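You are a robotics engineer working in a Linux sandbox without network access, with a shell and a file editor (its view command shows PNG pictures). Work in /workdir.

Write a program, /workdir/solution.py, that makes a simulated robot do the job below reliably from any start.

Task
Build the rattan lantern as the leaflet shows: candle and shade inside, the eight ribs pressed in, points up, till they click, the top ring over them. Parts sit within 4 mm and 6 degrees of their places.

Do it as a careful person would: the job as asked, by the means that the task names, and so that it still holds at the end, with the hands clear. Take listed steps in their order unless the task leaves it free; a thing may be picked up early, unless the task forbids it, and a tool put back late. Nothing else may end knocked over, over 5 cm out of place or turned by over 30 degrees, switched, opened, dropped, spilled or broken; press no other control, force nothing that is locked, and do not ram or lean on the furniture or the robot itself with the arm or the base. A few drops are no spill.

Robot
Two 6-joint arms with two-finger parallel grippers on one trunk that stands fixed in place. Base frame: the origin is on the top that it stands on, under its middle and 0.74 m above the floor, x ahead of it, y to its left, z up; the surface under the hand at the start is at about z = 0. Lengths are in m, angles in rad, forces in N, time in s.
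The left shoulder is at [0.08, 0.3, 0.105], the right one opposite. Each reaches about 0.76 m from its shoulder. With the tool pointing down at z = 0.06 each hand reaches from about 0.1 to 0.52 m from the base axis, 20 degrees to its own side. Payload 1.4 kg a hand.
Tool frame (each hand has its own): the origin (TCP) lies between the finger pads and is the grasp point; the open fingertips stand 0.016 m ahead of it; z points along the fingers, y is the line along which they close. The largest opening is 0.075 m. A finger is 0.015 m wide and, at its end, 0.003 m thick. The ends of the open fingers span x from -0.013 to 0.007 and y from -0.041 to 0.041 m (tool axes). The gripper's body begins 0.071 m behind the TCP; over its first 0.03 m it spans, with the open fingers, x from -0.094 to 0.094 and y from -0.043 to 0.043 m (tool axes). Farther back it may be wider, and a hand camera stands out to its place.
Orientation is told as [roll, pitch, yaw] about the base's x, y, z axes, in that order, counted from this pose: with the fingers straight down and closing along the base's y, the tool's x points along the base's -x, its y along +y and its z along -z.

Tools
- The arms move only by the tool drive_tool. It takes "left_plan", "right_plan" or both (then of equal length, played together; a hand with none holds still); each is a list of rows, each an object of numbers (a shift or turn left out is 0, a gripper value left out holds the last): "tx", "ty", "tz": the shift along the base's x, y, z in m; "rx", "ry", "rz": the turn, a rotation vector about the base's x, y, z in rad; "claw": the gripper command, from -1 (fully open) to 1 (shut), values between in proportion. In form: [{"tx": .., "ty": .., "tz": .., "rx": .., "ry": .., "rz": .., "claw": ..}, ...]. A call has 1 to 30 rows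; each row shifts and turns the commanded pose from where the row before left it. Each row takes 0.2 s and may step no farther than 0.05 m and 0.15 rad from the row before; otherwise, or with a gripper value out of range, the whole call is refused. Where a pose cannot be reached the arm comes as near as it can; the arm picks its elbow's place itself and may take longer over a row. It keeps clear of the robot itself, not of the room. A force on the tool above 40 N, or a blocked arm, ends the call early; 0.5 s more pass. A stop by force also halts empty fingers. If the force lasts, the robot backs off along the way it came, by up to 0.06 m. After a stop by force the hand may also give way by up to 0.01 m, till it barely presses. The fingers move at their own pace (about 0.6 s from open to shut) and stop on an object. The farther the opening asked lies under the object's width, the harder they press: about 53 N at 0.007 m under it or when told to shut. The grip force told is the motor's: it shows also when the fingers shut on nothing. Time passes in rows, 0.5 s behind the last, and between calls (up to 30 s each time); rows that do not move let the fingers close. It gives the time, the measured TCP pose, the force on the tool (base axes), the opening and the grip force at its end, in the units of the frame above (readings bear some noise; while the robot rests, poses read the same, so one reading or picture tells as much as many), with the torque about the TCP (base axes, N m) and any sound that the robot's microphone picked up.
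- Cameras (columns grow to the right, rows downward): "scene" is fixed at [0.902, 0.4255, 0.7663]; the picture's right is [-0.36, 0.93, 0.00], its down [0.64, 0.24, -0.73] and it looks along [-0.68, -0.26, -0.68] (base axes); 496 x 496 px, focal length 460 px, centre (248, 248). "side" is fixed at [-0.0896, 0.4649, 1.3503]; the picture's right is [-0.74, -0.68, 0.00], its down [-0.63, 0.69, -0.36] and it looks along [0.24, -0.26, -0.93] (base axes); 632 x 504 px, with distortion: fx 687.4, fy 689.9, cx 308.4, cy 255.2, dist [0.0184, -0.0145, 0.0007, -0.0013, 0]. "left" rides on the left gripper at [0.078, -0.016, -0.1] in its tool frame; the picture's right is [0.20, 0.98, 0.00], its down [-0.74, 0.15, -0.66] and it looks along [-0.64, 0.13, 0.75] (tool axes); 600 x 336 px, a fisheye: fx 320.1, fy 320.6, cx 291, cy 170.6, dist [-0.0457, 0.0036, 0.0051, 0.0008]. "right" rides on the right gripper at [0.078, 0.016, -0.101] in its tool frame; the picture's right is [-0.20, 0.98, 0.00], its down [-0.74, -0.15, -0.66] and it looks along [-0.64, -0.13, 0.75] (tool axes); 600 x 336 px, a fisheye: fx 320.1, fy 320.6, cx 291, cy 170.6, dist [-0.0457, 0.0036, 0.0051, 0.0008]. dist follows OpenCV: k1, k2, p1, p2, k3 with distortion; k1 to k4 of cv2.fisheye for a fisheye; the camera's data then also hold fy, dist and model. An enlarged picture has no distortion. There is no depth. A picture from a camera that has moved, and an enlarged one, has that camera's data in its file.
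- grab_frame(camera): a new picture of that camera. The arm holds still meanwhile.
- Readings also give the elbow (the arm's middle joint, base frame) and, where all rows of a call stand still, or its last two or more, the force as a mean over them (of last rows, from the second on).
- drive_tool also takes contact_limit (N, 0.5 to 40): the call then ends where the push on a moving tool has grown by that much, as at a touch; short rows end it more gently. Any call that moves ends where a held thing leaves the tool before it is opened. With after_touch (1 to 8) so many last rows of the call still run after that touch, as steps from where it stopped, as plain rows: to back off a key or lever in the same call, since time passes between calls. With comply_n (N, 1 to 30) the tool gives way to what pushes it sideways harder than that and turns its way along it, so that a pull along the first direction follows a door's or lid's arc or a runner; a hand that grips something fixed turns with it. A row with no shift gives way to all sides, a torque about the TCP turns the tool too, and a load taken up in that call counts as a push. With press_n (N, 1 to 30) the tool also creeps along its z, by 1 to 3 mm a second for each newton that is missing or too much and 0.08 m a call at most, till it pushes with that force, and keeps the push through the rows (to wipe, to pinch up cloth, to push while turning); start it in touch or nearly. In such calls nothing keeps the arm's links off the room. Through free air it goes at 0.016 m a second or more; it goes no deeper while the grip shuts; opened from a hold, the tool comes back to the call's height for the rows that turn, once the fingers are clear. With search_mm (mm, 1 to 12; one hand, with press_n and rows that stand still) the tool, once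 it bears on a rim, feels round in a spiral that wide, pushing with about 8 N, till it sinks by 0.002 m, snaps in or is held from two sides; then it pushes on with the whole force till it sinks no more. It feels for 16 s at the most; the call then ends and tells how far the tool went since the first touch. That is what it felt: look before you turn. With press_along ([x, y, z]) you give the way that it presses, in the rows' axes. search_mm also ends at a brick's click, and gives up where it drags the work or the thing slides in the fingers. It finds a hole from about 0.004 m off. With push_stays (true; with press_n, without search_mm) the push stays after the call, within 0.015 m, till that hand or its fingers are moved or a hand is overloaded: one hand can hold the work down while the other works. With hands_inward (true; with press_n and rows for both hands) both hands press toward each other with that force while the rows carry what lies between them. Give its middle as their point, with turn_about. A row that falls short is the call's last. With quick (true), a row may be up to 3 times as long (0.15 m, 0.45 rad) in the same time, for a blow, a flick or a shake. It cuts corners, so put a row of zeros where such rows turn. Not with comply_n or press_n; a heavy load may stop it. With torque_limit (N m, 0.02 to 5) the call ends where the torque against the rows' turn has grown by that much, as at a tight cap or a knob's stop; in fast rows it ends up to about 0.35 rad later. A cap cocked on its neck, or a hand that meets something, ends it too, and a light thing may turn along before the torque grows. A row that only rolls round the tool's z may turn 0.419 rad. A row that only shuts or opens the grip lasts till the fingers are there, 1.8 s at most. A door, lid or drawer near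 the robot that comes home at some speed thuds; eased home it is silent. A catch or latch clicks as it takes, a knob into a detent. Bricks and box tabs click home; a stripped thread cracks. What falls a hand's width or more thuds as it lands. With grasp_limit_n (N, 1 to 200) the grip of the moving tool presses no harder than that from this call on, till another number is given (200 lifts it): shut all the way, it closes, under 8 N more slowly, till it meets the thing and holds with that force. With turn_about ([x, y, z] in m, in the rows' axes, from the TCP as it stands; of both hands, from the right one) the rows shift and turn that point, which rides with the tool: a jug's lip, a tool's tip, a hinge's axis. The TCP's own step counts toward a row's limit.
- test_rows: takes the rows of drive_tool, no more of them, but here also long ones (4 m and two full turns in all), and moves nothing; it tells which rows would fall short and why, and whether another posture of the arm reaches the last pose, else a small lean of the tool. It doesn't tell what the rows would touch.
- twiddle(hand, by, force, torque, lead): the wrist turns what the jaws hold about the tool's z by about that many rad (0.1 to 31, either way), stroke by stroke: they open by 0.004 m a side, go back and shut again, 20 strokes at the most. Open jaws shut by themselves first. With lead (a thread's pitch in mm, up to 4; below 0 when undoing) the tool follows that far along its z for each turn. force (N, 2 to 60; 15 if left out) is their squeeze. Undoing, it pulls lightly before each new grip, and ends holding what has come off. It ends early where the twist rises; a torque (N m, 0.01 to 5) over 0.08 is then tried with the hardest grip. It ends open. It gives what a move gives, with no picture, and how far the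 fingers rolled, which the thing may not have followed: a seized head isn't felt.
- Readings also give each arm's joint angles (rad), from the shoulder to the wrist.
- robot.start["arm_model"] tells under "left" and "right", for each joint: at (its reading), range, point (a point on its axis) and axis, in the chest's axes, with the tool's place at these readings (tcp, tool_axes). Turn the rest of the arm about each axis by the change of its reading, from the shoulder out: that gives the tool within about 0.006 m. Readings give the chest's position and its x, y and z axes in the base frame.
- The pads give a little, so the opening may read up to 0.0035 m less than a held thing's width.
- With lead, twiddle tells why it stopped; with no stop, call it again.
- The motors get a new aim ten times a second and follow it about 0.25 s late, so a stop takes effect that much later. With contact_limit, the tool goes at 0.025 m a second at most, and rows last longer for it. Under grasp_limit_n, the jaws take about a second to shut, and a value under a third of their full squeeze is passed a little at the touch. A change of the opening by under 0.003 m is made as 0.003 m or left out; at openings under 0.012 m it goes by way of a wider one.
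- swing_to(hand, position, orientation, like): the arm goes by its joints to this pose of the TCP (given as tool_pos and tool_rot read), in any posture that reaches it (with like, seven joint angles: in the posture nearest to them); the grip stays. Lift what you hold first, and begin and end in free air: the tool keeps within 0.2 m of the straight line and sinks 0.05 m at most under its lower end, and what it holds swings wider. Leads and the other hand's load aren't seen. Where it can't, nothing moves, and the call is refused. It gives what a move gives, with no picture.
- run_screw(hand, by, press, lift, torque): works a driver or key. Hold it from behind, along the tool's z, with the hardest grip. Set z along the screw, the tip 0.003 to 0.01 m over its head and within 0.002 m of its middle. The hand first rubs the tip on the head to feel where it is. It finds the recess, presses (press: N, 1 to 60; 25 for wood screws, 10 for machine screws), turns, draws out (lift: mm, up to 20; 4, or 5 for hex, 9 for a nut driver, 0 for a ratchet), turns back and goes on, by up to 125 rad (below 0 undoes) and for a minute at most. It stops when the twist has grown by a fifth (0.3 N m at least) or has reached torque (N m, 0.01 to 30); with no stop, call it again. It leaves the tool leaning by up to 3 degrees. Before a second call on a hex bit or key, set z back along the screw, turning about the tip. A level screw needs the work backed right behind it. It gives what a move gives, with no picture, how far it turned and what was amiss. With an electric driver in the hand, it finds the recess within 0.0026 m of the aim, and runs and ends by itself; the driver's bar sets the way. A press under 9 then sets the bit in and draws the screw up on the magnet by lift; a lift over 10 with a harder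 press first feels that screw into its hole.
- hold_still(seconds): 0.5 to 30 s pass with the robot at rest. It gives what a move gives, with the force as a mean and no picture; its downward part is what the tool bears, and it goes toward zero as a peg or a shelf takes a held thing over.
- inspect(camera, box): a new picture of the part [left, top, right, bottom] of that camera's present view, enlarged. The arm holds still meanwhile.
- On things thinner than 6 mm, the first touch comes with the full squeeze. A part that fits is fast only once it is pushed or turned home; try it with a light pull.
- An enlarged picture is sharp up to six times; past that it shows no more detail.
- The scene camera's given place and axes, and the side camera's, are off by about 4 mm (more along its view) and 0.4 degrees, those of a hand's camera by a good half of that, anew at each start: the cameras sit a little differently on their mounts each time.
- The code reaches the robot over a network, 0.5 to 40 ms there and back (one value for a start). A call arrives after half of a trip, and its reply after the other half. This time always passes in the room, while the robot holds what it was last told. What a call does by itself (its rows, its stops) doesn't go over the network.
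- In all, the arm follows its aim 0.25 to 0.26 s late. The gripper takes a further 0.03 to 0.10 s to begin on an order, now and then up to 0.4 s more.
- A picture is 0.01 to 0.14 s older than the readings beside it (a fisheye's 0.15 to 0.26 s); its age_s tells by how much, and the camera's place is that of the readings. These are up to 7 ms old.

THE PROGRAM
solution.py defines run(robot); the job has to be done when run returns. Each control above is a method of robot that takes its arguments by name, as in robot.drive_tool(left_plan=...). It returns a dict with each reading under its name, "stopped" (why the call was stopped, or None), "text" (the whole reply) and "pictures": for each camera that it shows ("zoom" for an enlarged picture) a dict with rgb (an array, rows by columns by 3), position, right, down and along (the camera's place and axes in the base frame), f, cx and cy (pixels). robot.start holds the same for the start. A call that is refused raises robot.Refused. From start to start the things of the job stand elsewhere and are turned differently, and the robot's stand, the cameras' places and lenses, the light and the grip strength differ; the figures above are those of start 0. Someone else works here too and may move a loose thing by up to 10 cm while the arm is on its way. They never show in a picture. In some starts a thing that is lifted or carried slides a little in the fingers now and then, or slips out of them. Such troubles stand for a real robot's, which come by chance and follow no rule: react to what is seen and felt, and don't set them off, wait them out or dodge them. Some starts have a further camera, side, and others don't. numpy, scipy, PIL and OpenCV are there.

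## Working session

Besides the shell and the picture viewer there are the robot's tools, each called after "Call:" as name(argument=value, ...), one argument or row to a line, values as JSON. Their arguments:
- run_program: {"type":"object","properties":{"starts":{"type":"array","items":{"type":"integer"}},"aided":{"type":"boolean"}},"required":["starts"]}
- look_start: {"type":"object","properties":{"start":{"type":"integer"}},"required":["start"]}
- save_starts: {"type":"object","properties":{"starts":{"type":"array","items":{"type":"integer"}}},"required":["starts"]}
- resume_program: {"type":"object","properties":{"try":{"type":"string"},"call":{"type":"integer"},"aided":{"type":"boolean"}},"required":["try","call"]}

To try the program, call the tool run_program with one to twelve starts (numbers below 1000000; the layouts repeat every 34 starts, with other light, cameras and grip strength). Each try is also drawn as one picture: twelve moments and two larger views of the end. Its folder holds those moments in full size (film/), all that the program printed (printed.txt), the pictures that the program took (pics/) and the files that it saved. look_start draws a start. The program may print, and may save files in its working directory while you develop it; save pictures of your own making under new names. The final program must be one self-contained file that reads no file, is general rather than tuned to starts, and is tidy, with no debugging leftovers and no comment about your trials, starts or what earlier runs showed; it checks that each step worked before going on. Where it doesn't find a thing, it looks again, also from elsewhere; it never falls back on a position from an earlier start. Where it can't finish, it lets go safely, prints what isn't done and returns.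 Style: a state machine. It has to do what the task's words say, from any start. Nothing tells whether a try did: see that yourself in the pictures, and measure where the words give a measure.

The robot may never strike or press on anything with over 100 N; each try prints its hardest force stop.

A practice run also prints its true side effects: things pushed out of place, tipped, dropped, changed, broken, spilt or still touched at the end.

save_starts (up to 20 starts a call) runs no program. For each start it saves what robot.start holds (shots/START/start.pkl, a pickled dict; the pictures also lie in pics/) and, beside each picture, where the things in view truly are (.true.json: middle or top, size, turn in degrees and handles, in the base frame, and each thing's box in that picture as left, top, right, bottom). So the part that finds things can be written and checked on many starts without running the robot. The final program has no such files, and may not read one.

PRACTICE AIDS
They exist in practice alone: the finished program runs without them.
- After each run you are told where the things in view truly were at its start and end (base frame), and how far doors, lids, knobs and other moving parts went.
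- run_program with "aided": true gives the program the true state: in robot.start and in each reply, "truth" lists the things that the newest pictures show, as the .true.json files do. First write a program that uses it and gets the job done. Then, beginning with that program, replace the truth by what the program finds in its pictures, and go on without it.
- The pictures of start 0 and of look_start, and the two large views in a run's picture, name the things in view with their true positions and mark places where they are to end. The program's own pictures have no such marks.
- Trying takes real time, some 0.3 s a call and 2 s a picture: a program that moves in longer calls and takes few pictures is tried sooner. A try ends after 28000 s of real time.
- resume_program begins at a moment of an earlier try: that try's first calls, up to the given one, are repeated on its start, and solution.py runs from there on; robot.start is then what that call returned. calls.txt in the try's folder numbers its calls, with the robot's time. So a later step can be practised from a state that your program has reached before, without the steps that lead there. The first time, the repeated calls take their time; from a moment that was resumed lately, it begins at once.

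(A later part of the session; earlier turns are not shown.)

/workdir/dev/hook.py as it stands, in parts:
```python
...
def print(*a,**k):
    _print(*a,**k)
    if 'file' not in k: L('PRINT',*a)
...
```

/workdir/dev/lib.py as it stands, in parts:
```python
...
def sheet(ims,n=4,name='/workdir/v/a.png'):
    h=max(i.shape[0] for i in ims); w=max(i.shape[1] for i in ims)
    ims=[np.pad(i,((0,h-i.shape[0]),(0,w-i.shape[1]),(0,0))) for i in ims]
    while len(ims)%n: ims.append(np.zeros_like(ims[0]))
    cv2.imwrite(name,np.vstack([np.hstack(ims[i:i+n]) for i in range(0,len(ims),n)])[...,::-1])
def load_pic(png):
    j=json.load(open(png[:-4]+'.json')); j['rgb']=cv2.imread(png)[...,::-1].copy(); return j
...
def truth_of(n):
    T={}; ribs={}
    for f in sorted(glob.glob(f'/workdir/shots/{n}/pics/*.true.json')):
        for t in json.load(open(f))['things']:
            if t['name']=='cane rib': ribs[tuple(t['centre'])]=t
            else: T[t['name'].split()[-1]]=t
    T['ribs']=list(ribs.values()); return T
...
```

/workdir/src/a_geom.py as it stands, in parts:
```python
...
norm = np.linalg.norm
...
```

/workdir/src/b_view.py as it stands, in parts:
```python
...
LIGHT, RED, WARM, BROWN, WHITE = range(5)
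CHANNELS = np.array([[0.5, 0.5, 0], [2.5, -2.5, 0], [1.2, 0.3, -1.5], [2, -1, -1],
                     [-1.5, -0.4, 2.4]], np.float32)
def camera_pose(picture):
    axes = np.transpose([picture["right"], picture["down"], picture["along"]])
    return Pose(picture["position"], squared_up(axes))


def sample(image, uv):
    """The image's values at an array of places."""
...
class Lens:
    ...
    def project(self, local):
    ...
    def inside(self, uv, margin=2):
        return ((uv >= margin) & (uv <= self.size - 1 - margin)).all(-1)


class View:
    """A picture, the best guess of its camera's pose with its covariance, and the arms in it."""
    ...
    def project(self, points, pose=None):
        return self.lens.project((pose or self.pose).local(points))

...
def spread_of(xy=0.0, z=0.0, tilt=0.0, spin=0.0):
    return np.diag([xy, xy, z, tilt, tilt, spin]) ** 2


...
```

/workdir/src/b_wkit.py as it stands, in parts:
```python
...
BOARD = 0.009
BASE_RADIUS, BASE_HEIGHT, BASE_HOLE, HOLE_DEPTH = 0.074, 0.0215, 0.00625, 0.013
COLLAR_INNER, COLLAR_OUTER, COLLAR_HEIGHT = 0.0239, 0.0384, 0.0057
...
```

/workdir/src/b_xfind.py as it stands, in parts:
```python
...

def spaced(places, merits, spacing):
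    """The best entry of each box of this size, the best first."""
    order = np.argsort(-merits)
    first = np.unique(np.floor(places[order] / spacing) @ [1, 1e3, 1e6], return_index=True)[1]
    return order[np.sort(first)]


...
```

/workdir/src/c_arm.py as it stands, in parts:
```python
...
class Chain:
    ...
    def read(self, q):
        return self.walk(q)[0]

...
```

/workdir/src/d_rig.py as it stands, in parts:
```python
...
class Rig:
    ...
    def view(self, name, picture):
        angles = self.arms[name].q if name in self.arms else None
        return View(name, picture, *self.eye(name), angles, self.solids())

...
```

Call:
run_program(
  starts=[1,3,8,9,12,15,18,19,26,28,29,30],
)

```text
start 1: the program ran to its end; ended at 143 s after 57 calls; force stops 0; side effects: none; picture: runs/017_start1/film.png
truly, at the start (base frame, m): battery candle middle [0.138, 0.184, 0.022], turned -89.0 degrees; woven shade middle [0.244, 0.495, 0.062], turned 10.0 degrees; top ring middle [0.395, 0.345, 0.017], turned -90.0 degrees; cane rib middle [0.285, -0.04, 0.084], turned -90.0 degrees; cane rib middle [0.285, -0.095, 0.084], turned -90.0 degrees; cane rib middle [0.285, -0.15, 0.084], turned -90.0 degrees; cane rib middle [0.285, -0.205, 0.084], turned -90.0 degrees; cane rib middle [0.37, -0.04, 0.084], turned -90.0 degrees; cane rib middle [0.37, -0.095, 0.084], turned -90.0 degrees; cane rib middle [0.37, -0.15, 0.084], turned -90.0 degrees; cane rib middle [0.37, -0.205, 0.084], turned -90.0 degrees; lantern base middle [0.32, 0.15, 0.024], turned -90.0 degrees; lantern work board middle [0.34, 0.15, 0.018], turned -90.0 degrees; leaflet middle [0.595, 0.138, 0.133], turned -90.0 degrees; teal work t-shirt middle [0.466, 0.698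, 0.046], its own corners (two of the hem, then the upper outer ends) [[0.509, 0.797, 0.002], [0.49, 0.765, 0.002], [0.426, 0.795, 0.031], [0.44, 0.794, 0.004]], the middle of its top edge [0.445, 0.64, 0.079], 12% lying open
truly, at the end (base frame, m): battery candle middle [0.138, 0.184, 0.022], turned -89.0 degrees; woven shade middle [0.244, 0.495, 0.062], turned 10.0 degrees; top ring middle [0.395, 0.345, 0.017], turned -90.0 degrees; cane rib middle [0.285, -0.04, 0.084], turned -90.0 degrees; cane rib middle [0.285, -0.095, 0.084], turned -90.0 degrees; cane rib middle [0.285, -0.15, 0.084], turned -90.0 degrees; cane rib middle [0.285, -0.205, 0.084], turned -90.0 degrees; cane rib middle [0.37, -0.04, 0.084], turned -90.0 degrees; cane rib middle [0.37, -0.095, 0.084], turned -90.0 degrees; cane rib middle [0.37, -0.15, 0.084], turned -90.0 degrees; cane rib middle [0.37, -0.205, 0.084], turned -90.0 degrees
stopped
72 s, 57 calls

start 3: the program ran to its end; ended at 121 s after 54 calls; force stops 0; side effects: none; picture: runs/017_start3/film.png
truly, at the start (base frame, m): battery candle middle [0.262, 0.383, 0.047], turned 55.0 degrees; woven shade middle [0.28, 0.586, 0.058], turned 90.0 degrees; top ring middle [0.395, 0.345, 0.017], turned -90.0 degrees; cane rib middle [0.285, -0.04, 0.084], turned -90.0 degrees; cane rib middle [0.285, -0.095, 0.084], turned -90.0 degrees; cane rib middle [0.285, -0.15, 0.084], turned -90.0 degrees; cane rib middle [0.285, -0.205, 0.084], turned -90.0 degrees; cane rib middle [0.37, -0.04, 0.084], turned -90.0 degrees; cane rib middle [0.37, -0.095, 0.084], turned -90.0 degrees; cane rib middle [0.37, -0.15, 0.084], turned -90.0 degrees; cane rib middle [0.37, -0.205, 0.084], turned -90.0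 degrees; lantern base middle [0.32, 0.15, 0.024], turned -90.0 degrees; lantern work board middle [0.34, 0.15, 0.018], turned -90.0 degrees; leaflet middle [0.599, 0.068, 0.133], turned -90.0 degrees; teal work t-shirt middle [0.466, 0.698, 0.046], its own corners (two of the hem, then the upper outer ends) [[0.509, 0.797, 0.002], [0.49, 0.765, 0.002], [0.426, 0.795, 0.031], [0.44, 0.794, 0.004]], the middle of its top edge [0.445, 0.64, 0.079], 12% lying open
truly, at the end (base frame, m): battery candle middle [0.262, 0.383, 0.047], turned 55.0 degrees; woven shade middle [0.28, 0.586, 0.058], turned 90.0 degrees; top ring middle [0.395, 0.345, 0.017], turned -90.0 degrees; cane rib middle [0.285, -0.04, 0.084], turned -90.0 degrees; cane rib middle [0.285, -0.095, 0.084], turned -90.0 degrees; cane rib middle [0.285, -0.15, 0.084], turned -90.0 degrees; cane rib middle [0.285, -0.205, 0.084], turned -90.0 degrees; cane rib middle [0.37, -0.04, 0.084], turned -90.0 degrees; cane rib middle [0.37, -0.095, 0.084], turned -90.0 degrees; cane rib middle [0.37, -0.15, 0.084], turned -90.0 degrees; cane rib middle [0.37, -0.205, 0.084], turned -90.0 degrees; teal work t-shirt middle [0.466, 0.698, 0.046], its own corners (two of the hem, then the upper outer ends) [[0.509, 0.797, 0.002], [0.49, 0.765, 0.002], [0.426, 0.795, 0.031], [0.44, 0.794, 0.004]], the middle of its top edge [0.445, 0.64, 0.079], 12% lying open; lantern base middle [0.32, 0.15, 0.024], turned -90.0 degrees
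stopped
72 s, 54 calls

start 8: the program ran to its end; ended at 135 s after 55 calls; force stops 0; side effects: none; picture: runs/017_start8/film.png
truly, at the start (base frame, m): battery candle middle [0.133, 0.441, 0.022], turned 89.0 degrees; woven shade middle [0.31, 0.485, 0.062], turned -90.0 degrees; top ring middle [0.368, 0.326, 0.017], turned 171.0 degrees; cane rib middle [0.285, -0.04, 0.084], turned -90.0 degrees; cane rib middle [0.285, -0.095, 0.084], turned -90.0 degrees; cane rib middle [0.285, -0.15, 0.084], turned -90.0 degrees; cane rib middle [0.285, -0.205, 0.084], turned -90.0 degrees; cane rib middle [0.37, -0.04, 0.084], turned -90.0 degrees; cane rib middle [0.37, -0.095, 0.084], turned -90.0 degrees; cane rib middle [0.37, -0.15, 0.084], turned -90.0 degrees; cane rib middle [0.37, -0.205, 0.084], turned -90.0 degrees; lantern base middle [0.32, 0.15, 0.024], turned -90.0 degrees; lantern work board middle [0.34, 0.15, 0.018], turned -90.0 degrees; leaflet middle [0.613, 0.094, 0.133], turned -92.0 degrees; teal work t-shirt middle [0.466, 0.698, 0.046], its own corners (two of the hem, then the upper outer ends) [[0.509, 0.797, 0.002], [0.49, 0.765, 0.002], [0.426, 0.795, 0.031], [0.44, 0.794, 0.004]], the middle of its top edge [0.445, 0.64, 0.079], 12% lying open
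truly, at the end (base frame, m): battery candle middle [0.133, 0.441, 0.022], turned 89.0 degrees; woven shade middle [0.31, 0.485, 0.062], turned -90.0 degrees; top ring middle [0.368, 0.326, 0.017], turned 171.0 degrees; cane rib middle [0.285, -0.04, 0.084], turned -90.0 degrees; cane rib middle [0.285, -0.095, 0.084], turned -90.0 degrees; cane rib middle [0.285, -0.15, 0.084], turned -90.0 degrees; cane rib middle [0.285, -0.205, 0.084], turned -90.0 degrees; cane rib middle [0.37, -0.04, 0.084], turned -90.0 degrees; cane rib middle [0.37, -0.095, 0.084], turned -90.0 degrees; cane rib middle [0.37, -0.15, 0.084], turned -90.0 degrees; cane rib middle [0.37, -0.205, 0.084], turned -90.0 degrees; lantern base middle [0.32, 0.15, 0.024], turned -90.0 degrees; lantern work board middle [0.34, 0.15, 0.018], turned -90.0 degrees; teal work t-shirt middle [0.466, 0.698, 0.046], its own corners (two of the hem, then the upper outer ends) [[0.509, 0.797, 0.002], [0.49, 0.765, 0.002], [0.426, 0.795, 0.031], [0.44, 0.794, 0.004]], the middle of its top edge [0.445, 0.64, 0.079], 12% lying open
stopped
70 s, 55 calls

start 9: the program ran to its end; ended at 358 s after 663 calls; force stops 0; side effects: none; picture: runs/017_start9/film.png
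truly, at the start (base frame, m): battery candle middle [0.196, 0.243, 0.047], turned 158.0 degrees; woven shade middle [0.304, 0.5, 0.062], turned 165.0 degrees; top ring middle [0.395, 0.345, 0.017], turned -90.0 degrees; cane rib middle [0.285, -0.04, 0.084], turned -90.0 degrees; cane rib middle [0.285, -0.095, 0.084], turned -90.0 degrees; cane rib middle [0.285, -0.15, 0.084], turned -90.0 degrees; cane rib middle [0.285, -0.205, 0.084], turned -90.0 degrees; cane rib middle [0.37, -0.04, 0.084], turned -90.0 degrees; cane rib middle [0.37, -0.095, 0.084], turned -90.0 degrees; cane rib middle [0.37, -0.15, 0.084], turned -90.0 degrees; cane rib middle [0.37, -0.205, 0.084], turned -90.0 degrees; lantern base middle [0.32, 0.15, 0.024], turned -90.0 degrees; lantern work board middle [0.34, 0.15, 0.018], turned -90.0 degrees; leaflet middle [0.602, 0.188, 0.133], turned -90.0 degrees; teal work t-shirt middle [0.466, 0.698, 0.046], its own corners (two of the hem, then the upper outer ends) [[0.509, 0.797, 0.002], [0.49, 0.765, 0.002], [0.426, 0.795, 0.031], [0.44, 0.794, 0.004]], the middle of its top edge [0.445, 0.64, 0.079], 12% lying open
truly, at the end (base frame, m): battery candle middle [0.196, 0.243, 0.047], turned 158.0 degrees; woven shade middle [0.304, 0.5, 0.062], turned 165.0 degrees; top ring middle [0.395, 0.345, 0.017], turned -90.0 degrees; cane rib middle [0.285, -0.04, 0.084], turned -90.0 degrees; cane rib middle [0.285, -0.095, 0.084], turned -90.0 degrees; cane rib middle [0.285, -0.15, 0.084], turned -90.0 degrees; cane rib middle [0.285, -0.205, 0.084], turned -90.0 degrees; cane rib middle [0.37, -0.04, 0.084], turned -90.0 degrees; cane rib middle [0.37, -0.095, 0.084], turned -90.0 degrees; cane rib middle [0.37, -0.15, 0.084],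 turned -90.0 degrees; cane rib middle [0.37, -0.205, 0.084], turned -90.0 degrees; lantern base middle [0.32, 0.15, 0.024], turned -90.0 degrees; lantern work board middle [0.34, 0.15, 0.018], turned -90.0 degrees; teal work t-shirt middle [0.466, 0.698, 0.046], its own corners (two of the hem, then the upper outer ends) [[0.509, 0.797, 0.002], [0.49, 0.765, 0.002], [0.426, 0.795, 0.031], [0.44, 0.794, 0.004]], the middle of its top edge [0.445, 0.64, 0.079], 12% lying open; leaflet middle [0.602, 0.188, 0.133], turned -90.0 degrees
begin: the lantern's base is not in sight
begin: the lantern's base is not in sight
begin: the lantern's base is not in sight
begin: the lantern's base is not in sight
begin: the lantern's base is not in sight
begin: the lantern's base is not in sight
begin: the lantern's base is not in sight
begin: the lantern's base is not in sight
begin: the lantern's base is not in sight
Not done: all
581 s, 663 calls

start 12: the program ran to its end; ended at 116 s after 57 calls; force stops 0; side effects: none; picture: runs/017_start12/film.png
truly, at the start (base frame, m): battery candle middle [0.159, -0.01, 0.038], turned 82.0 degrees; woven shade middle [0.21, 0.191, 0.062], turned -20.0 degrees; top ring middle [0.365, 0.117, 0.017], turned -97.0 degrees; cane rib middle [0.285, -0.34, 0.084], turned -90.0 degrees; cane rib middle [0.285, -0.395, 0.084], turned -90.0 degrees; cane rib middle [0.285, -0.45, 0.084], turned -90.0 degrees; cane rib middle [0.285, -0.505, 0.084], turned -90.0 degrees; cane rib middle [0.37, -0.34, 0.084], turned -90.0 degrees; cane rib middle [0.37, -0.395, 0.084], turned -90.0 degrees; cane rib middle [0.37, -0.45, 0.084], turned -90.0 degrees; cane rib middle [0.37, -0.505, 0.084], turned -90.0 degrees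; teal work t-shirt middle [0.466, 0.398, 0.046], its own corners (two of the hem, then the upper outer ends) [[0.509, 0.497, 0.002], [0.49, 0.465, 0.002], [0.426, 0.495, 0.031], [0.44, 0.494, 0.004]], the middle of its top edge [0.445, 0.34, 0.079], 12% lying open; lantern work board middle [0.34, -0.15, 0.018], turned -90.0 degrees; lantern base middle [0.32, -0.15, 0.024], turned -90.0 degrees
truly, at the end (base frame, m): battery candle middle [0.159, -0.01, 0.038], turned 82.0 degrees; woven shade middle [0.21, 0.191, 0.062], turned -20.0 degrees; top ring middle [0.365, 0.117, 0.017], turned -97.0 degrees; cane rib middle [0.285, -0.34, 0.084], turned -90.0 degrees; cane rib middle [0.285, -0.395, 0.084], turned -90.0 degrees; cane rib middle [0.285, -0.45, 0.084], turned -90.0 degrees; cane rib middle [0.285, -0.505, 0.084], turned -90.0 degrees; cane rib middle [0.37, -0.34, 0.084], turned -90.0 degrees; cane rib middle [0.37, -0.395, 0.084], turned -90.0 degrees; cane rib middle [0.37, -0.45, 0.084], turned -90.0 degrees; cane rib middle [0.37, -0.505, 0.084], turned -90.0 degrees; teal work t-shirt middle [0.466, 0.398, 0.046], its own corners (two of the hem, then the upper outer ends) [[0.509, 0.497, 0.002], [0.49, 0.465, 0.002], [0.426, 0.495, 0.031], [0.44, 0.494, 0.004]], the middle of its top edge [0.445, 0.34, 0.079], 12% lying open; lantern work board middle [0.34, -0.15, 0.018], turned -90.0 degrees; lantern base middle [0.32, -0.15, 0.024], turned -90.0 degrees
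stopped
72 s, 57 calls

start 15: the program ran to its end; ended at 124 s after 61 calls; force stops 0; side effects: none; picture: runs/017_start15/film.png
truly, at the start (base frame, m): battery candle middle [0.16, 0.252, 0.038], turned 25.0 degrees; woven shade middle [0.222, 0.476, 0.062], turned -24.0 degrees; top ring middle [0.395, 0.345, 0.017], turned -90.0 degrees; cane rib middle [0.285, -0.04, 0.084], turned -90.0 degrees; cane rib middle [0.285, -0.095, 0.084], turned -90.0 degrees; cane rib middle [0.285, -0.15, 0.084], turned -90.0 degrees; cane rib middle [0.285, -0.205, 0.084], turned -90.0 degrees; cane rib middle [0.37, -0.04, 0.084], turned -90.0 degrees; cane rib middle [0.37, -0.095, 0.084], turned -90.0 degrees; cane rib middle [0.37, -0.15, 0.084], turned -90.0 degrees; cane rib middle [0.37, -0.205, 0.084], turned -90.0 degrees; lantern base middle [0.32, 0.15, 0.024], turned -90.0 degrees; lantern work board middle [0.34, 0.15, 0.018], turned -90.0 degrees; leaflet middle [0.607, 0.093, 0.133], turned -88.0 degrees; teal work t-shirt middle [0.466, 0.698, 0.046], its own corners (two of the hem, then the upper outer ends) [[0.509, 0.797, 0.002], [0.49, 0.765, 0.002], [0.426, 0.795, 0.031], [0.44, 0.794, 0.004]], the middle of its top edge [0.445, 0.64, 0.079], 12% lying open; small brown carton left bottom flap middle [0.145, 0.385, -0.212], turned to 0.0 degrees (shut 90.0, open 0.0)
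truly, at the end (base frame, m): battery candle middle [0.16, 0.252, 0.038], turned 25.0 degrees; woven shade middle [0.222, 0.476, 0.062], turned -24.0 degrees; top ring middle [0.395, 0.345, 0.017], turned -90.0 degrees; cane rib middle [0.285, -0.04, 0.084], turned -90.0 degrees; cane rib middle [0.285, -0.095, 0.084], turned -90.0 degrees; cane rib middle [0.285, -0.15, 0.084], turned -90.0 degrees; cane rib middle [0.285, -0.205, 0.084], turned -90.0 degrees; cane rib middle [0.37, -0.04, 0.084], turned -90.0 degrees; cane rib middle [0.37, -0.095, 0.084], turned -90.0 degrees; cane rib middle [0.37, -0.15, 0.084], turned -90.0 degrees; cane rib middle [0.37, -0.205, 0.084], turned -90.0 degrees; lantern base middle [0.32, 0.15, 0.024], turned -90.0 degrees; lantern work board middle [0.34, 0.15, 0.018], turned -90.0 degrees; teal work t-shirt middle [0.466, 0.698, 0.046], its own corners (two of the hem, then the upper outer ends) [[0.509, 0.797, 0.002], [0.49, 0.765, 0.002], [0.426, 0.795, 0.031], [0.44, 0.794, 0.004]], the middle of its top edge [0.445, 0.64, 0.079], 12% lying open
truly, parts that move: small brown carton left bottom flap turns from 90 (shut) to 0 (open) degrees: 0 at the start, 0 to 0 on the way, 0 at the end; small brown carton back bottom flap turns from 90 (shut) to 0 (open) degrees: 0 at the start, 0 to 0 on the way, 0 at the end
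stopped
75 s, 61 calls

start 18: the program ran to its end; ended at 125 s after 54 calls; force stops 0; side effects: none; picture: runs/017_start18/film.png
truly, at the start (base frame, m): battery candle middle [0.161, 0.235, 0.038], turned 81.0 degrees; woven shade middle [0.267, 0.58, 0.059], turned -143.0 degrees; top ring middle [0.395, 0.345, 0.017], turned -90.0 degrees; cane rib middle [0.285, -0.04, 0.084], turned -90.0 degrees; cane rib middle [0.285, -0.095, 0.084], turned -90.0 degrees; cane rib middle [0.285, -0.15, 0.084], turned -90.0 degrees; cane rib middle [0.285, -0.205, 0.084], turned -90.0 degrees; cane rib middle [0.37, -0.04, 0.084], turned -90.0 degrees; cane rib middle [0.37, -0.095, 0.084], turned -90.0 degrees; cane rib middle [0.37, -0.15, 0.084], turned -90.0 degrees; cane rib middle [0.37, -0.205, 0.084], turned -90.0 degrees; lantern base middle [0.32, 0.15, 0.024], turned -90.0 degrees; lantern work board middle [0.34, 0.15, 0.018], turned -90.0 degrees; leaflet middle [0.62, 0.138, 0.133], turned -94.0 degrees; teal work t-shirt middle [0.466, 0.698, 0.046], its own corners (two of the hem, then the upper outer ends) [[0.509, 0.797, 0.002], [0.49, 0.765, 0.002], [0.426, 0.795, 0.031], [0.44, 0.794, 0.004]], the middle of its top edge [0.445, 0.64, 0.079], 12% lying open
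truly, at the end (base frame, m): battery candle middle [0.161, 0.235, 0.038], turned 81.0 degrees; woven shade middle [0.267, 0.58, 0.059], turned -143.0 degrees; top ring middle [0.395, 0.345, 0.017], turned -90.0 degrees; cane rib middle [0.285, -0.04, 0.084], turned -90.0 degrees; cane rib middle [0.285, -0.095, 0.084], turned -90.0 degrees; cane rib middle [0.285, -0.15, 0.084], turned -90.0 degrees; cane rib middle [0.285, -0.205, 0.084], turned -90.0 degrees; cane rib middle [0.37, -0.04, 0.084], turned -90.0 degrees; cane rib middle [0.37, -0.095, 0.084], turned -90.0 degrees; cane rib middle [0.37, -0.15, 0.084], turned -90.0 degrees; cane rib middle [0.37, -0.205, 0.084], turned -90.0 degrees; lantern base middle [0.32, 0.15, 0.024], turned -90.0 degrees; lantern work board middle [0.34, 0.15, 0.018], turned -90.0 degrees; teal work t-shirt middle [0.466, 0.698, 0.046], its own corners (two of the hem, then the upper outer ends) [[0.509, 0.797, 0.002], [0.49, 0.765, 0.002], [0.426, 0.795, 0.031], [0.44, 0.794, 0.004]], the middle of its top edge [0.445, 0.64, 0.079], 12% lying open
stopped
68 s, 54 calls

start 19: the program ran to its end; ended at 140 s after 56 calls; force stops 0; side effects: none; picture: runs/017_start19/film.png
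truly, at the start (base frame, m): battery candle middle [0.238, 0.347, 0.047], turned -76.0 degrees; woven shade middle [0.244, 0.466, 0.062], turned 71.0 degrees; top ring middle [0.395, 0.295, 0.017], turned -90.0 degrees; cane rib middle [0.285, -0.09, 0.084], turned -90.0 degrees; cane rib middle [0.285, -0.145, 0.084], turned -90.0 degrees; cane rib middle [0.285, -0.2, 0.084], turned -90.0 degrees; cane rib middle [0.281, -0.261, 0.084], turned -87.0 degrees; cane rib middle [0.37, -0.09, 0.084], turned -90.0 degrees; cane rib middle [0.37, -0.145, 0.084], turned -90.0 degrees; cane rib middle [0.37, -0.2, 0.084], turned -90.0 degrees; cane rib middle [0.37, -0.255, 0.084], turned -90.0 degrees; lantern base middle [0.32, 0.1, 0.024], turned -90.0 degrees; lantern work board middle [0.34, 0.1, 0.018], turned -90.0 degrees; leaflet middle [0.604, 0.084, 0.133], turned -92.0 degrees; teal work t-shirt middle [0.466, 0.648, 0.046], its own corners (two of the hem, then the upper outer ends) [[0.509, 0.747, 0.002], [0.49, 0.715, 0.002], [0.426, 0.745, 0.031], [0.44, 0.744, 0.004]], the middle of its top edge [0.445, 0.59, 0.079], 12% lying open
truly, at the end (base frame, m): battery candle middle [0.238, 0.347, 0.047], turned -76.0 degrees; woven shade middle [0.244, 0.466, 0.062], turned 71.0 degrees; top ring middle [0.395, 0.295, 0.017], turned -90.0 degrees; cane rib middle [0.285, -0.09, 0.084], turned -90.0 degrees; cane rib middle [0.285, -0.145, 0.084], turned -90.0 degrees; cane rib middle [0.285, -0.2, 0.084], turned -90.0 degrees; cane rib middle [0.281, -0.261, 0.084], turned -87.0 degrees; cane rib middle [0.37, -0.09, 0.084], turned -90.0 degrees; cane rib middle [0.37, -0.145, 0.084], turned -90.0 degrees; cane rib middle [0.37, -0.2, 0.084], turned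 -90.0 degrees; cane rib middle [0.37, -0.255, 0.084], turned -90.0 degrees; teal work t-shirt middle [0.466, 0.648, 0.046], its own corners (two of the hem, then the upper outer ends) [[0.509, 0.747, 0.002], [0.49, 0.715, 0.002], [0.426, 0.745, 0.031], [0.44, 0.744, 0.004]], the middle of its top edge [0.445, 0.59, 0.079], 12% lying open; lantern base middle [0.32, 0.1, 0.024], turned -90.0 degrees
stopped
71 s, 56 calls

start 26: the program ran to its end; ended at 423 s after 615 calls; force stops 0; side effects: none; picture: runs/017_start26/film.png
truly, at the start (base frame, m): battery candle middle [0.201, 0.37, 0.047], turned -73.0 degrees; woven shade middle [0.201, 0.554, 0.062], turned -142.0 degrees; top ring middle [0.335, 0.319, 0.017], turned -179.0 degrees; cane rib middle [0.235, -0.04, 0.084], turned -90.0 degrees; cane rib middle [0.235, -0.095, 0.084], turned -90.0 degrees; cane rib middle [0.235, -0.15, 0.084], turned -90.0 degrees; cane rib middle [0.235, -0.205, 0.084], turned -90.0 degrees; cane rib middle [0.32, -0.04, 0.084], turned -90.0 degrees; cane rib middle [0.32, -0.095, 0.084], turned -90.0 degrees; cane rib middle [0.32, -0.15, 0.084], turned -90.0 degrees; cane rib middle [0.32, -0.205, 0.084], turned -90.0 degrees; lantern base middle [0.27, 0.15, 0.024], turned -90.0 degrees; lantern work board middle [0.29, 0.15, 0.018], turned -90.0 degrees; leaflet middle [0.587, 0.127, 0.133], turned -90.0 degrees; teal work t-shirt middle [0.416, 0.698, 0.046], its own corners (two of the hem, then the upper outer ends) [[0.459, 0.797, 0.002], [0.44, 0.765, 0.002], [0.376, 0.795, 0.031], [0.39, 0.794, 0.004]], the middle of its top edge [0.395, 0.64, 0.079], 12% lying open
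truly, at the end (base frame, m): battery candle middle [0.201, 0.37, 0.047], turned -73.0 degrees; woven shade middle [0.201, 0.554, 0.062], turned -142.0 degrees; top ring middle [0.335, 0.319, 0.017], turned -179.0 degrees; cane rib middle [0.235, -0.04, 0.084], turned -90.0 degrees; cane rib middle [0.235, -0.095, 0.084], turned -90.0 degrees; cane rib middle [0.235, -0.15, 0.084], turned -90.0 degrees; cane rib middle [0.235, -0.205, 0.084], turned -90.0 degrees; cane rib middle [0.32, -0.04, 0.084], turned -90.0 degrees; cane rib middle [0.32, -0.095, 0.084], turned -90.0 degrees; cane rib middle [0.32, -0.15, 0.084], turned -90.0 degrees; cane rib middle [0.32, -0.205, 0.084], turned -90.0 degrees; lantern base middle [0.27, 0.15, 0.024], turned -90.0 degrees; teal work t-shirt middle [0.416, 0.698, 0.046], its own corners (two of the hem, then the upper outer ends) [[0.459, 0.797, 0.002], [0.44, 0.765, 0.002], [0.376, 0.795, 0.031], [0.39, 0.794, 0.004]], the middle of its top edge [0.395, 0.64, 0.079], 12% lying open; lantern work board middle [0.29, 0.15, 0.018], turned -90.0 degrees
begin: the lantern's base is not in sight
begin: the lantern's base is not in sight
begin: the lantern's base is not in sight
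begin: the lantern's base is not in sight
begin: the lantern's base is not in sight
begin: the lantern's base is not in sight
begin: the lantern's base is not in sight
begin: the lantern's base is not in sight
begin: the lantern's base is not in sight
Not done: all
580 s, 615 calls

start 28: the program ran to its end; ended at 229 s after 213 calls; force stops 0; side effects: none; picture: runs/017_start28/film.png
truly, at the start (base frame, m): battery candle middle [0.204, 0.154, 0.047], turned 160.0 degrees; woven shade middle [0.253, 0.371, 0.062], turned -105.0 degrees; top ring middle [0.395, 0.244, 0.017], turned -90.0 degrees; cane rib middle [0.285, -0.14, 0.084], turned -90.0 degrees; cane rib middle [0.285, -0.195, 0.084], turned -90.0 degrees; cane rib middle [0.279, -0.257, 0.083], turned -34.0 degrees; cane rib middle [0.292, -0.312, 0.083], turned -103.0 degrees; cane rib middle [0.37, -0.14, 0.084], turned -90.0 degrees; cane rib middle [0.37, -0.195, 0.084], turned -90.0 degrees; cane rib middle [0.372, -0.256, 0.084], turned -92.0 degrees; cane rib middle [0.37, -0.305, 0.084], turned -90.0 degrees; lantern base middle [0.32, 0.05, 0.024], turned -90.0 degrees; leaflet middle [0.629, 0.1, 0.133], turned -90.0 degrees; teal work t-shirt middle [0.466, 0.598, 0.046], its own corners (two of the hem, then the upper outer ends) [[0.509, 0.697, 0.002], [0.49, 0.665, 0.002], [0.426, 0.695, 0.031], [0.44, 0.694, 0.004]], the middle of its top edge [0.445, 0.54, 0.079], 12% lying open; lantern work board middle [0.34, 0.05, 0.018], turned -90.0 degrees
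truly, at the end (base frame, m): battery candle middle [0.204, 0.154, 0.047], turned 160.0 degrees; woven shade middle [0.253, 0.371, 0.062], turned -105.0 degrees; top ring middle [0.395, 0.244, 0.017], turned -90.0 degrees; cane rib middle [0.285, -0.14, 0.084], turned -90.0 degrees; cane rib middle [0.285, -0.195, 0.084], turned -90.0 degrees; cane rib middle [0.279, -0.257, 0.083], turned -34.0 degrees; cane rib middle [0.292, -0.312, 0.083], turned -103.0 degrees; cane rib middle [0.37, -0.14, 0.084], turned -90.0 degrees; cane rib middle [0.37, -0.195, 0.084], turned -90.0 degrees; cane rib middle [0.372, -0.256, 0.084], turned -92.0 degrees; cane rib middle [0.37, -0.305, 0.084], turned -90.0 degrees; lantern base middle [0.32, 0.05, 0.024], turned -90.0 degrees; lantern work board middle [0.34, 0.05, 0.018], turned -90.0 degrees; leaflet middle [0.629, 0.1, 0.133], turned -90.0 degrees
begin: the lantern's base is not in sight
begin: the lantern's base is not in sight
stopped
229 s, 213 calls

start 29: the program ran to its end; ended at 119 s after 52 calls; force stops 0; side effects: none; picture: runs/017_start29/film.png
truly, at the start (base frame, m): battery candle middle [0.165, 0.227, 0.042], turned -140.0 degrees; woven shade middle [0.207, 0.362, 0.062], turned -121.0 degrees; top ring middle [0.394, 0.29, 0.017], turned -178.0 degrees; cane rib middle [0.285, -0.14, 0.084], turned -90.0 degrees; cane rib middle [0.285, -0.195, 0.084], turned -90.0 degrees; cane rib middle [0.279, -0.257, 0.083], turned -34.0 degrees; cane rib middle [0.292, -0.312, 0.083], turned -102.0 degrees; cane rib middle [0.37, -0.14, 0.084], turned -90.0 degrees; cane rib middle [0.37, -0.195, 0.084], turned -90.0 degrees; cane rib middle [0.37, -0.25, 0.084], turned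 -90.0 degrees; cane rib middle [0.37, -0.305, 0.084], turned -90.0 degrees; lantern base middle [0.32, 0.05, 0.024], turned -90.0 degrees; teal work t-shirt middle [0.466, 0.598, 0.046], its own corners (two of the hem, then the upper outer ends) [[0.509, 0.697, 0.002], [0.49, 0.665, 0.002], [0.426, 0.695, 0.031], [0.44, 0.694, 0.004]], the middle of its top edge [0.445, 0.54, 0.079], 12% lying open; lantern work board middle [0.34, 0.05, 0.018], turned -90.0 degrees; leaflet middle [0.603, -0.007, 0.133], turned -92.0 degrees
truly, at the end (base frame, m): battery candle middle [0.165, 0.227, 0.042], turned -140.0 degrees; woven shade middle [0.207, 0.362, 0.062], turned -121.0 degrees; top ring middle [0.394, 0.29, 0.017], turned -178.0 degrees; cane rib middle [0.285, -0.14, 0.084], turned -90.0 degrees; cane rib middle [0.285, -0.195, 0.084], turned -90.0 degrees; cane rib middle [0.279, -0.257, 0.083], turned -34.0 degrees; cane rib middle [0.292, -0.312, 0.083], turned -102.0 degrees; cane rib middle [0.37, -0.14, 0.084], turned -90.0 degrees; cane rib middle [0.37, -0.195, 0.084], turned -90.0 degrees; cane rib middle [0.37, -0.25, 0.084], turned -90.0 degrees; cane rib middle [0.37, -0.305, 0.084], turned -90.0 degrees; teal work t-shirt middle [0.466, 0.598, 0.046], its own corners (two of the hem, then the upper outer ends) [[0.509, 0.697, 0.002], [0.49, 0.665, 0.002], [0.426, 0.695, 0.031], [0.44, 0.694, 0.004]], the middle of its top edge [0.445, 0.54, 0.079], 12% lying open
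stopped
64 s, 52 calls

start 30: the program ran to its end; ended at 126 s after 53 calls; force stops 0; side effects: none; picture: runs/017_start30/film.png
truly, at the start (base frame, m): battery candle middle [0.202, 0.362, 0.047], turned 70.0 degrees; woven shade middle [0.254, 0.573, 0.06], turned 3.0 degrees; top ring middle [0.386, 0.346, 0.017], turned -90.0 degrees; cane rib middle [0.285, -0.04, 0.084], turned -90.0 degrees; cane rib middle [0.285, -0.095, 0.084], turned -90.0 degrees; cane rib middle [0.285, -0.15, 0.084], turned -90.0 degrees; cane rib middle [0.285, -0.205, 0.084], turned -90.0 degrees; cane rib middle [0.37, -0.04, 0.084], turned -90.0 degrees; cane rib middle [0.37, -0.095, 0.084], turned -90.0 degrees; cane rib middle [0.37, -0.15, 0.084], turned -90.0 degrees; cane rib middle [0.37, -0.205, 0.084], turned -90.0 degrees; lantern base middle [0.32, 0.15, 0.024], turned -90.0 degrees; lantern work board middle [0.34, 0.15, 0.018], turned -90.0 degrees; leaflet middle [0.603, 0.093, 0.133], turned -92.0 degrees; teal work t-shirt middle [0.466, 0.698, 0.046], its own corners (two of the hem, then the upper outer ends) [[0.509, 0.797, 0.002], [0.49, 0.765, 0.002], [0.426, 0.795, 0.031], [0.44, 0.794, 0.004]], the middle of its top edge [0.445, 0.64, 0.079], 12% lying open
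truly, at the end (base frame, m): battery candle middle [0.202, 0.362, 0.047], turned 70.0 degrees; woven shade middle [0.254, 0.573, 0.06], turned 3.0 degrees; top ring middle [0.386, 0.346, 0.017], turned -90.0 degrees; cane rib middle [0.285, -0.04, 0.084], turned -90.0 degrees; cane rib middle [0.285, -0.095, 0.084], turned -90.0 degrees; cane rib middle [0.285, -0.15, 0.084], turned -90.0 degrees; cane rib middle [0.285, -0.205, 0.084], turned -90.0 degrees; cane rib middle [0.37, -0.04, 0.084], turned -90.0 degrees; cane rib middle [0.37, -0.095, 0.084], turned -90.0 degrees; cane rib middle [0.37, -0.15, 0.084], turned -90.0 degrees; cane rib middle [0.37, -0.205, 0.084], turned -90.0 degrees; teal work t-shirt middle [0.466, 0.698, 0.046], its own corners (two of the hem, then the upper outer ends) [[0.509, 0.797, 0.002], [0.49, 0.765, 0.002], [0.426, 0.795, 0.031], [0.44, 0.794, 0.004]], the middle of its top edge [0.445, 0.64, 0.079], 12% lying open; lantern base middle [0.32, 0.15, 0.024], turned -90.0 degrees
stopped
70 s, 53 calls
```

```bash
cd /workdir; for n in 9 26 28; do echo == $n; grep -v " mv \| tr " runs/017_start$n/log.txt | head -12 | cut -c1-170; done; python3 - <<'E'
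exec(open('/workdir/dev/lib.py').read())
ims=[]
for n in 9,26,28:
    fs=sorted(glob.glob(f'/workdir/runs/017_start{n}/pics/*scene.png'))[1:2]+sorted(glob.glob(f'/workdir/runs/017_start{n}/pics/*side.png'))[1:2]+sorted(glob.glob(f'/workdir/runs/017_start{n}/f0*jpg'))[:1]
    for f in fs: im=cv2.imread(f)[...,::-1]; ims.append(cv2.resize(im,None,fx=400/max(im.shape),fy=400/max(im.shape),interpolation=cv2.INTER_AREA))
sheet(ims,3)
E
```

```text
== 9
[   0 c0] STATE begin 
[   8 c5]    cand base [(0.26, [290, 138, 5], 0), (0.2, [54, 515, 5], 0), (0.2, [355, 350, 5], 0), (0.19, [65, 663, 5], 0)]
[  10 c6]    f1 base 0.53 sc116/218 at [305.0, 144.0, 9.0] d [15.2, 5.9, 0.0] tilt [0.0, 0.0] sd [0.1, 0.1, 0.0, 0.0]
[  10 c6]    f2 ring 0.21 sc39/185 at [298.2, 143.5, 9.0] d [8.4, 5.3, 0.0] tilt [0.0, 0.0] sd [0.2, 0.1, 0.0, 0.0]
[  13 c7]    f3 base 0.04 sc9/217 at [56.4, 520.5, 9.0] d [2.2, 5.7, 0.0] tilt [0.0, 0.0] sd [0.3, 0.9, 0.0, 0.0]
[  13 c7]    f4 ring 0.03 sc6/185 at [67.2, 517.4, 9.0] d [13.0, 2.6, 0.0] tilt [0.0, 0.0] sd [0.4, 0.7, 0.0, 0.0]
[  14 c8]    f5 base 0.41 sc88/216 at [385.9, 340.1, 9.0] d [30.6, -10.3, 0.0] tilt [0.0, 0.0] sd [0.1, 0.1, 0.0, 0.0]
[  15 c8]    f6 ring 0.47 sc86/184 at [379.9, 341.2, 9.0] d [24.6, -9.2, 0.0] tilt [0.0, 0.0] sd [0.1, 0.1, 0.0, 0.0]
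[  16 c9]    cand base [(0.13, [567, 105, 10], 0), (0.12, [355, 192, 6], 0), (0.11, [668, 250, 7], 0), (0.08, [566, 238, 10], 0)]
[  17 c10]    f7 base 0.07 si16/218 at [547.0, 96.1, 9.0] d [-20.1, -9.0, 0.0] tilt [0.0, 0.0] sd [0.5, 0.9, 0.0, 0.0]
[  17 c10]    f8 ring 0.05 si8/184 at [573.2, 103.5, 9.0] d [6.1, -1.6, 0.0] tilt [0.0, 0.0] sd [0.5, 0.8, 0.0, 0.0]
[  19 c11]    f9 base 0.16 si34/217 at [352.3, 178.2, 9.0] d [-2.5, -14.2, 0.0] tilt [0.0, 0.0] sd [0.5, 0.5, 0.0, 0.0]
== 26
[   0 c0] STATE begin 
[   5 c5]    cand base [(0.2, [308, 127, 5], 0), (0.19, [345, 322, 5], 0), (0.19, [563, 18, 5], 0), (0.16, [306, 211, 5], 0)]
[   5 c6]    f1 base 0.12 sc26/212 at [288.9, 146.2, 9.0] d [-19.2, 19.7, 0.0] tilt [0.0, 0.0] sd [0.2, 0.2, 0.0, 0.0]
[   6 c6]    f2 ring 0.08 sc15/183 at [289.7, 132.3, 9.0] d [-18.3, 5.7, 0.0] tilt [0.0, 0.0] sd [0.2, 0.2, 0.0, 0.0]
[   6 c7]    f3 base 0.25 sc54/216 at [327.1, 305.3, 9.0] d [-17.6, -16.4, 0.0] tilt [0.0, 0.0] sd [0.1, 0.1, 0.0, 0.0]
[   6 c7]    f4 ring 0.41 sc75/184 at [331.3, 309.9, 9.0] d [-13.4, -11.9, 0.0] tilt [0.0, 0.0] sd [0.1, 0.1, 0.0, 0.0]
[   7 c8]    f5 base 0.09 sc19/215 at [574.3, 16.9, 9.0] d [10.9, -0.7, 0.0] tilt [0.0, 0.0] sd [0.2, 0.2, 0.0, 0.0]
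[   7 c8]    f6 ring 0.12 sc22/185 at [549.2, 17.6, 9.0] d [-14.2, 0.0, 0.0] tilt [0.0, 0.0] sd [0.2, 0.2, 0.0, 0.0]
[  10 c9]    cand base [(0.25, [515, 455, 5], 0), (0.25, [46, 132, 5], 0), (0.24, [51, 608, 3], 0), (0.24, [396, -326, 5], 0)]
[  11 c10]    f7 base 0.08 si16/215 at [520.1, 459.1, 9.0] d [4.6, 3.7, 0.0] tilt [0.0, 0.0] sd [0.2, 0.4, 0.0, 0.0]
[  11 c10]    f8 ring 0.07 si13/184 at [512.4, 458.8, 9.0] d [-3.1, 3.4, 0.0] tilt [0.0, 0.0] sd [0.3, 0.5, 0.0, 0.0]
[  12 c11]    f9 base 0.04 si9/218 at [36.1, 135.0, 9.0] d [-10.0, 3.1, 0.0] tilt [0.0, 0.0] sd [0.4, 0.6, 0.0, 0.0]
== 28
[   0 c0] STATE begin 
[   4 c5]    cand base [(0.17, [551, -265, 7], 0), (0.12, [394, 271, 7], 0), (0.11, [648, -86, 7], 0), (0.11, [534, -344, 5], 0)]
[   5 c6]    f1 base 0.07 sc15/217 at [548.2, -256.1, 9.0] d [-3.2, 8.5, 0.0] tilt [0.0, 0.0] sd [0.3, 0.3, 0.0, 0.0]
[   5 c6]    f2 ring 0.06 sc11/184 at [555.7, -261.7, 9.0] d [4.2, 2.9, 0.0] tilt [0.0, 0.0] sd [0.3, 0.4, 0.0, 0.0]
[   6 c7]    f3 base 0.41 sc57/140 at [390.2, 249.5, 9.0] d [-4.1, -21.4, 0.0] tilt [0.0, 0.0] sd [0.1, 0.1, 0.0, 0.0]
[   6 c7]    f4 ring 0.91 sc111/122 at [393.5, 246.1, 9.0] d [-0.8, -24.8, 0.0] tilt [0.0, 0.0] sd [0.1, 0.1, 0.0, 0.0]
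[   7 c8]    f5 base 0.10 sc20/208 at [642.7, -91.0, 9.0] d [-5.1, -4.9, 0.0] tilt [0.0, 0.0] sd [0.2, 0.3, 0.0, 0.0]
[   7 c8]    f6 ring 0.13 sc22/179 at [666.2, -78.5, 9.0] d [18.5, 7.6, 0.0] tilt [0.0, 0.0] sd [0.2, 0.2, 0.0, 0.0]
[  11 c9]    cand base [(0.14, [350, 23, 9], 0), (0.13, [632, 45, 7], 0), (0.12, [614, 159, 7], 0), (0.12, [394, 145, 5], 0)]
[  12 c10]    f7 base 0.11 si24/217 at [367.5, 27.8, 9.0] d [17.9, 5.0, 0.0] tilt [0.0, 0.0] sd [0.3, 0.4, 0.0, 0.0]
[  12 c10]    f8 ring 0.15 si28/186 at [341.6, 28.2, 9.0] d [-8.0, 5.4, 0.0] tilt [0.0, 0.0] sd [0.3, 0.4, 0.0, 0.0]
[  13 c11]    f9 base 0.09 si20/217 at [631.2, 56.2, 9.0] d [-0.4, 11.5, 0.0] tilt [0.0, 0.0] sd [0.4, 0.5, 0.0, 0.0]
```

View /workdir/v/a.png

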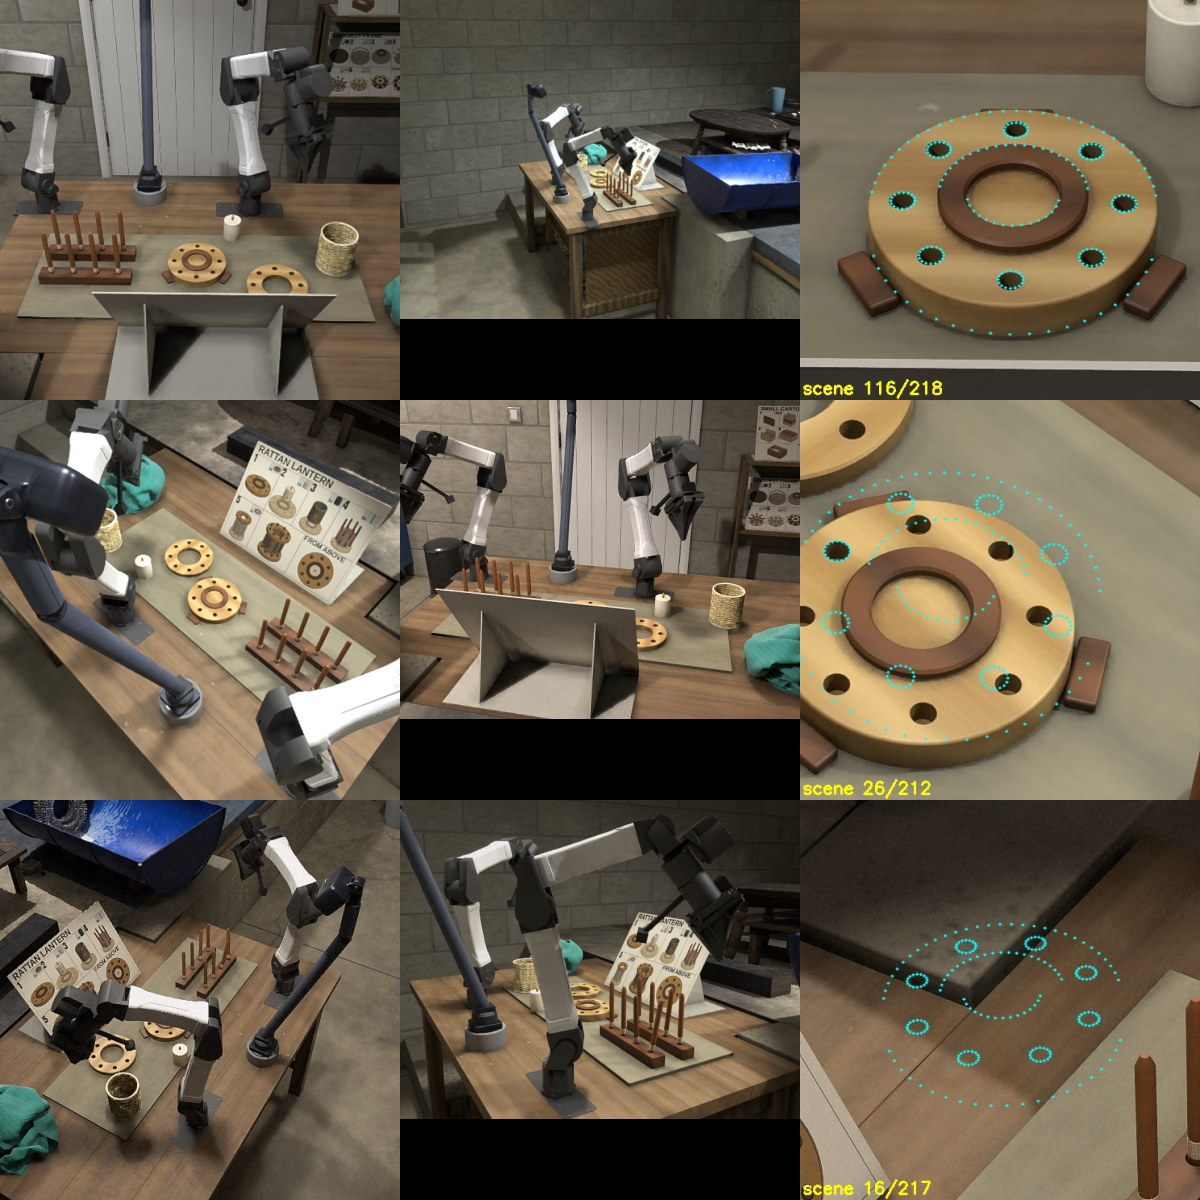

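```bash
cd /workdir && python3 - <<'E'
s=open('src/b_xfind.py').read()
s=s.replace('''def spaced(places''','''def base_places(view):
    """Where on the board the view shows a dark red collar on a light disc, the likeliest first."""
    step = 0.002
    x, y = np.mgrid[0.05:0.65:step, -0.7:0.7:step]
    uv = view.project(np.dstack([x, y, 0 * x + BOARD + BASE_HEIGHT + COLLAR_HEIGHT / 2]))
    reach = int(BASE_RADIUS / step) - 4
    r = step * norm(np.mgrid[-reach:reach + 1, -reach:reach + 1], axis=0)
    disc = np.float32(r < reach * step)
    collar = disc * ((r > COLLAR_INNER) & (r < COLLAR_OUTER))
    pattern = collar / collar.sum() - (disc - collar) / (disc - collar).sum()
    score = np.full(x.shape, np.inf)
    for channel, sign in (RED, 1), (LIGHT, -1):
        image = sign * sample(view.log @ CHANNELS[channel], uv) * view.lens.inside(uv)
        contrast, mean, square = (cv2.filter2D(values, -1, kernel) for values, kernel in (
            (image, pattern), (image, disc / disc.sum()), (image ** 2, disc / disc.sum())))
        score = np.minimum(score, contrast / np.sqrt(np.abs(square - mean ** 2) + 0.01))
    peaks = (score == cv2.dilate(score, np.ones((31, 31)))) & (score > 0.3)
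    print(np.sort(score[peaks])[::-1][:4],end=' ')
    return np.c_[x[peaks], y[peaks], 0 * x[peaks] + BOARD][np.argsort(-score[peaks])]


def spaced(places''')
open('src/b_xfind.py','w').write(s)
E
cat > dev/t9.py <<'E'
exec(open('/workdir/dev/lib.py').read())
for d in sorted(glob.glob('runs/017_*')):
    n=int(d.split('start')[1]); T=truth_of(n); b=np.array(T['base']['centre'][:2])
    for cam in 'scene','side':
        f=sorted(glob.glob(f'{d}/pics/*{cam}.png')); f=f[min(1,len(f)-1)]; p=load_pic(f)
        v=View(cam,p,camera_pose(p),spread_of(),None,[]); t=time.time()
        print(n,cam,end=' '); P=base_places(v); print((P[:2,:2]-b)*1e3 if len(P) else None,sep=' ',end='') if 0 else print(np.round((P[:2,:2]-b)*1e3).tolist(),f'{time.time()-t:.1f}')
E
python3 dev/t9.py
```

```text
1 scene [1.33 0.68 0.65 0.64] [[2.0, -2.0], [-30.0, -330.0]] 0.1
1 side [1.37 0.95 0.94 0.92] [[4.0, -2.0], [260.0, 20.0]] 0.1
12 scene [0.85 0.82 0.79 0.79] [[-4.0, -8.0], [234.0, -174.0]] 0.1
12 side [0.97 0.73 0.68 0.64] [[4.0, 0.0], [-214.0, 682.0]] 0.1
15 scene [1.47 0.68 0.66 0.64] [[12.0, -2.0], [-24.0, -350.0]] 0.1
15 side [0.7  0.68 0.62 0.6 ] [[18.0, -390.0], [328.0, -56.0]] 0.1
18 scene [1.51 0.92 0.89 0.8 ] [[-10.0, 2.0], [238.0, -130.0]] 0.1
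18 side [0.85 0.79 0.73 0.72] [[62.0, -212.0], [0.0, 0.0]] 0.1
19 scene [1.14 0.64 0.63 0.62] [[-4.0, -2.0], [-40.0, -188.0]] 0.1
19 side [1.12 0.77 0.68 0.68] [[6.0, 6.0], [40.0, -374.0]] 0.1
26 scene [1.44 0.91 0.88 0.88] [[-2.0, -8.0], [250.0, 0.0]] 0.1
26 side [0.66 0.58 0.56 0.55] [[-134.0, -258.0], [-102.0, -292.0]] 0.1
28 scene [1.05 0.9  0.8  0.66] [[258.0, -98.0], [-30.0, 280.0]] 0.1
28 side [1.48 0.83 0.77 0.73] [[-2.0, -4.0], [30.0, -376.0]] 0.1
29 scene [1.13 0.73 0.67 0.66] [[8.0, 0.0], [240.0, -210.0]] 0.1
29 side [1.35 0.77 0.75 0.75] [[-2.0, 2.0], [328.0, 578.0]] 0.1
3 scene [1.05 0.75 0.7  0.69] [[224.0, -230.0], [-6.0, 414.0]] 0.1
3 side [1.57 0.77 0.74 0.71] [[0.0, 2.0], [12.0, 104.0]] 0.1
30 scene [1.52 1.24 0.68 0.68] [[-14.0, -8.0], [-82.0, 388.0]] 0.1
30 side [0.77 0.76 0.73 0.7 ] [[328.0, -36.0], [236.0, -118.0]] 0.1
8 scene [1.45 0.69 0.64 0.63] [[8.0, 0.0], [-18.0, -192.0]] 0.1
8 side [1.12 0.73 0.58 0.57] [[0.0, -12.0], [-56.0, -384.0]] 0.1
9 scene [1.49 0.68 0.64 0.63] [[-14.0, -6.0], [-174.0, -258.0]] 0.1
9 side [0.99 0.66 0.57 0.55] [[-22.0, -6.0], [-78.0, -386.0]] 0.1
```

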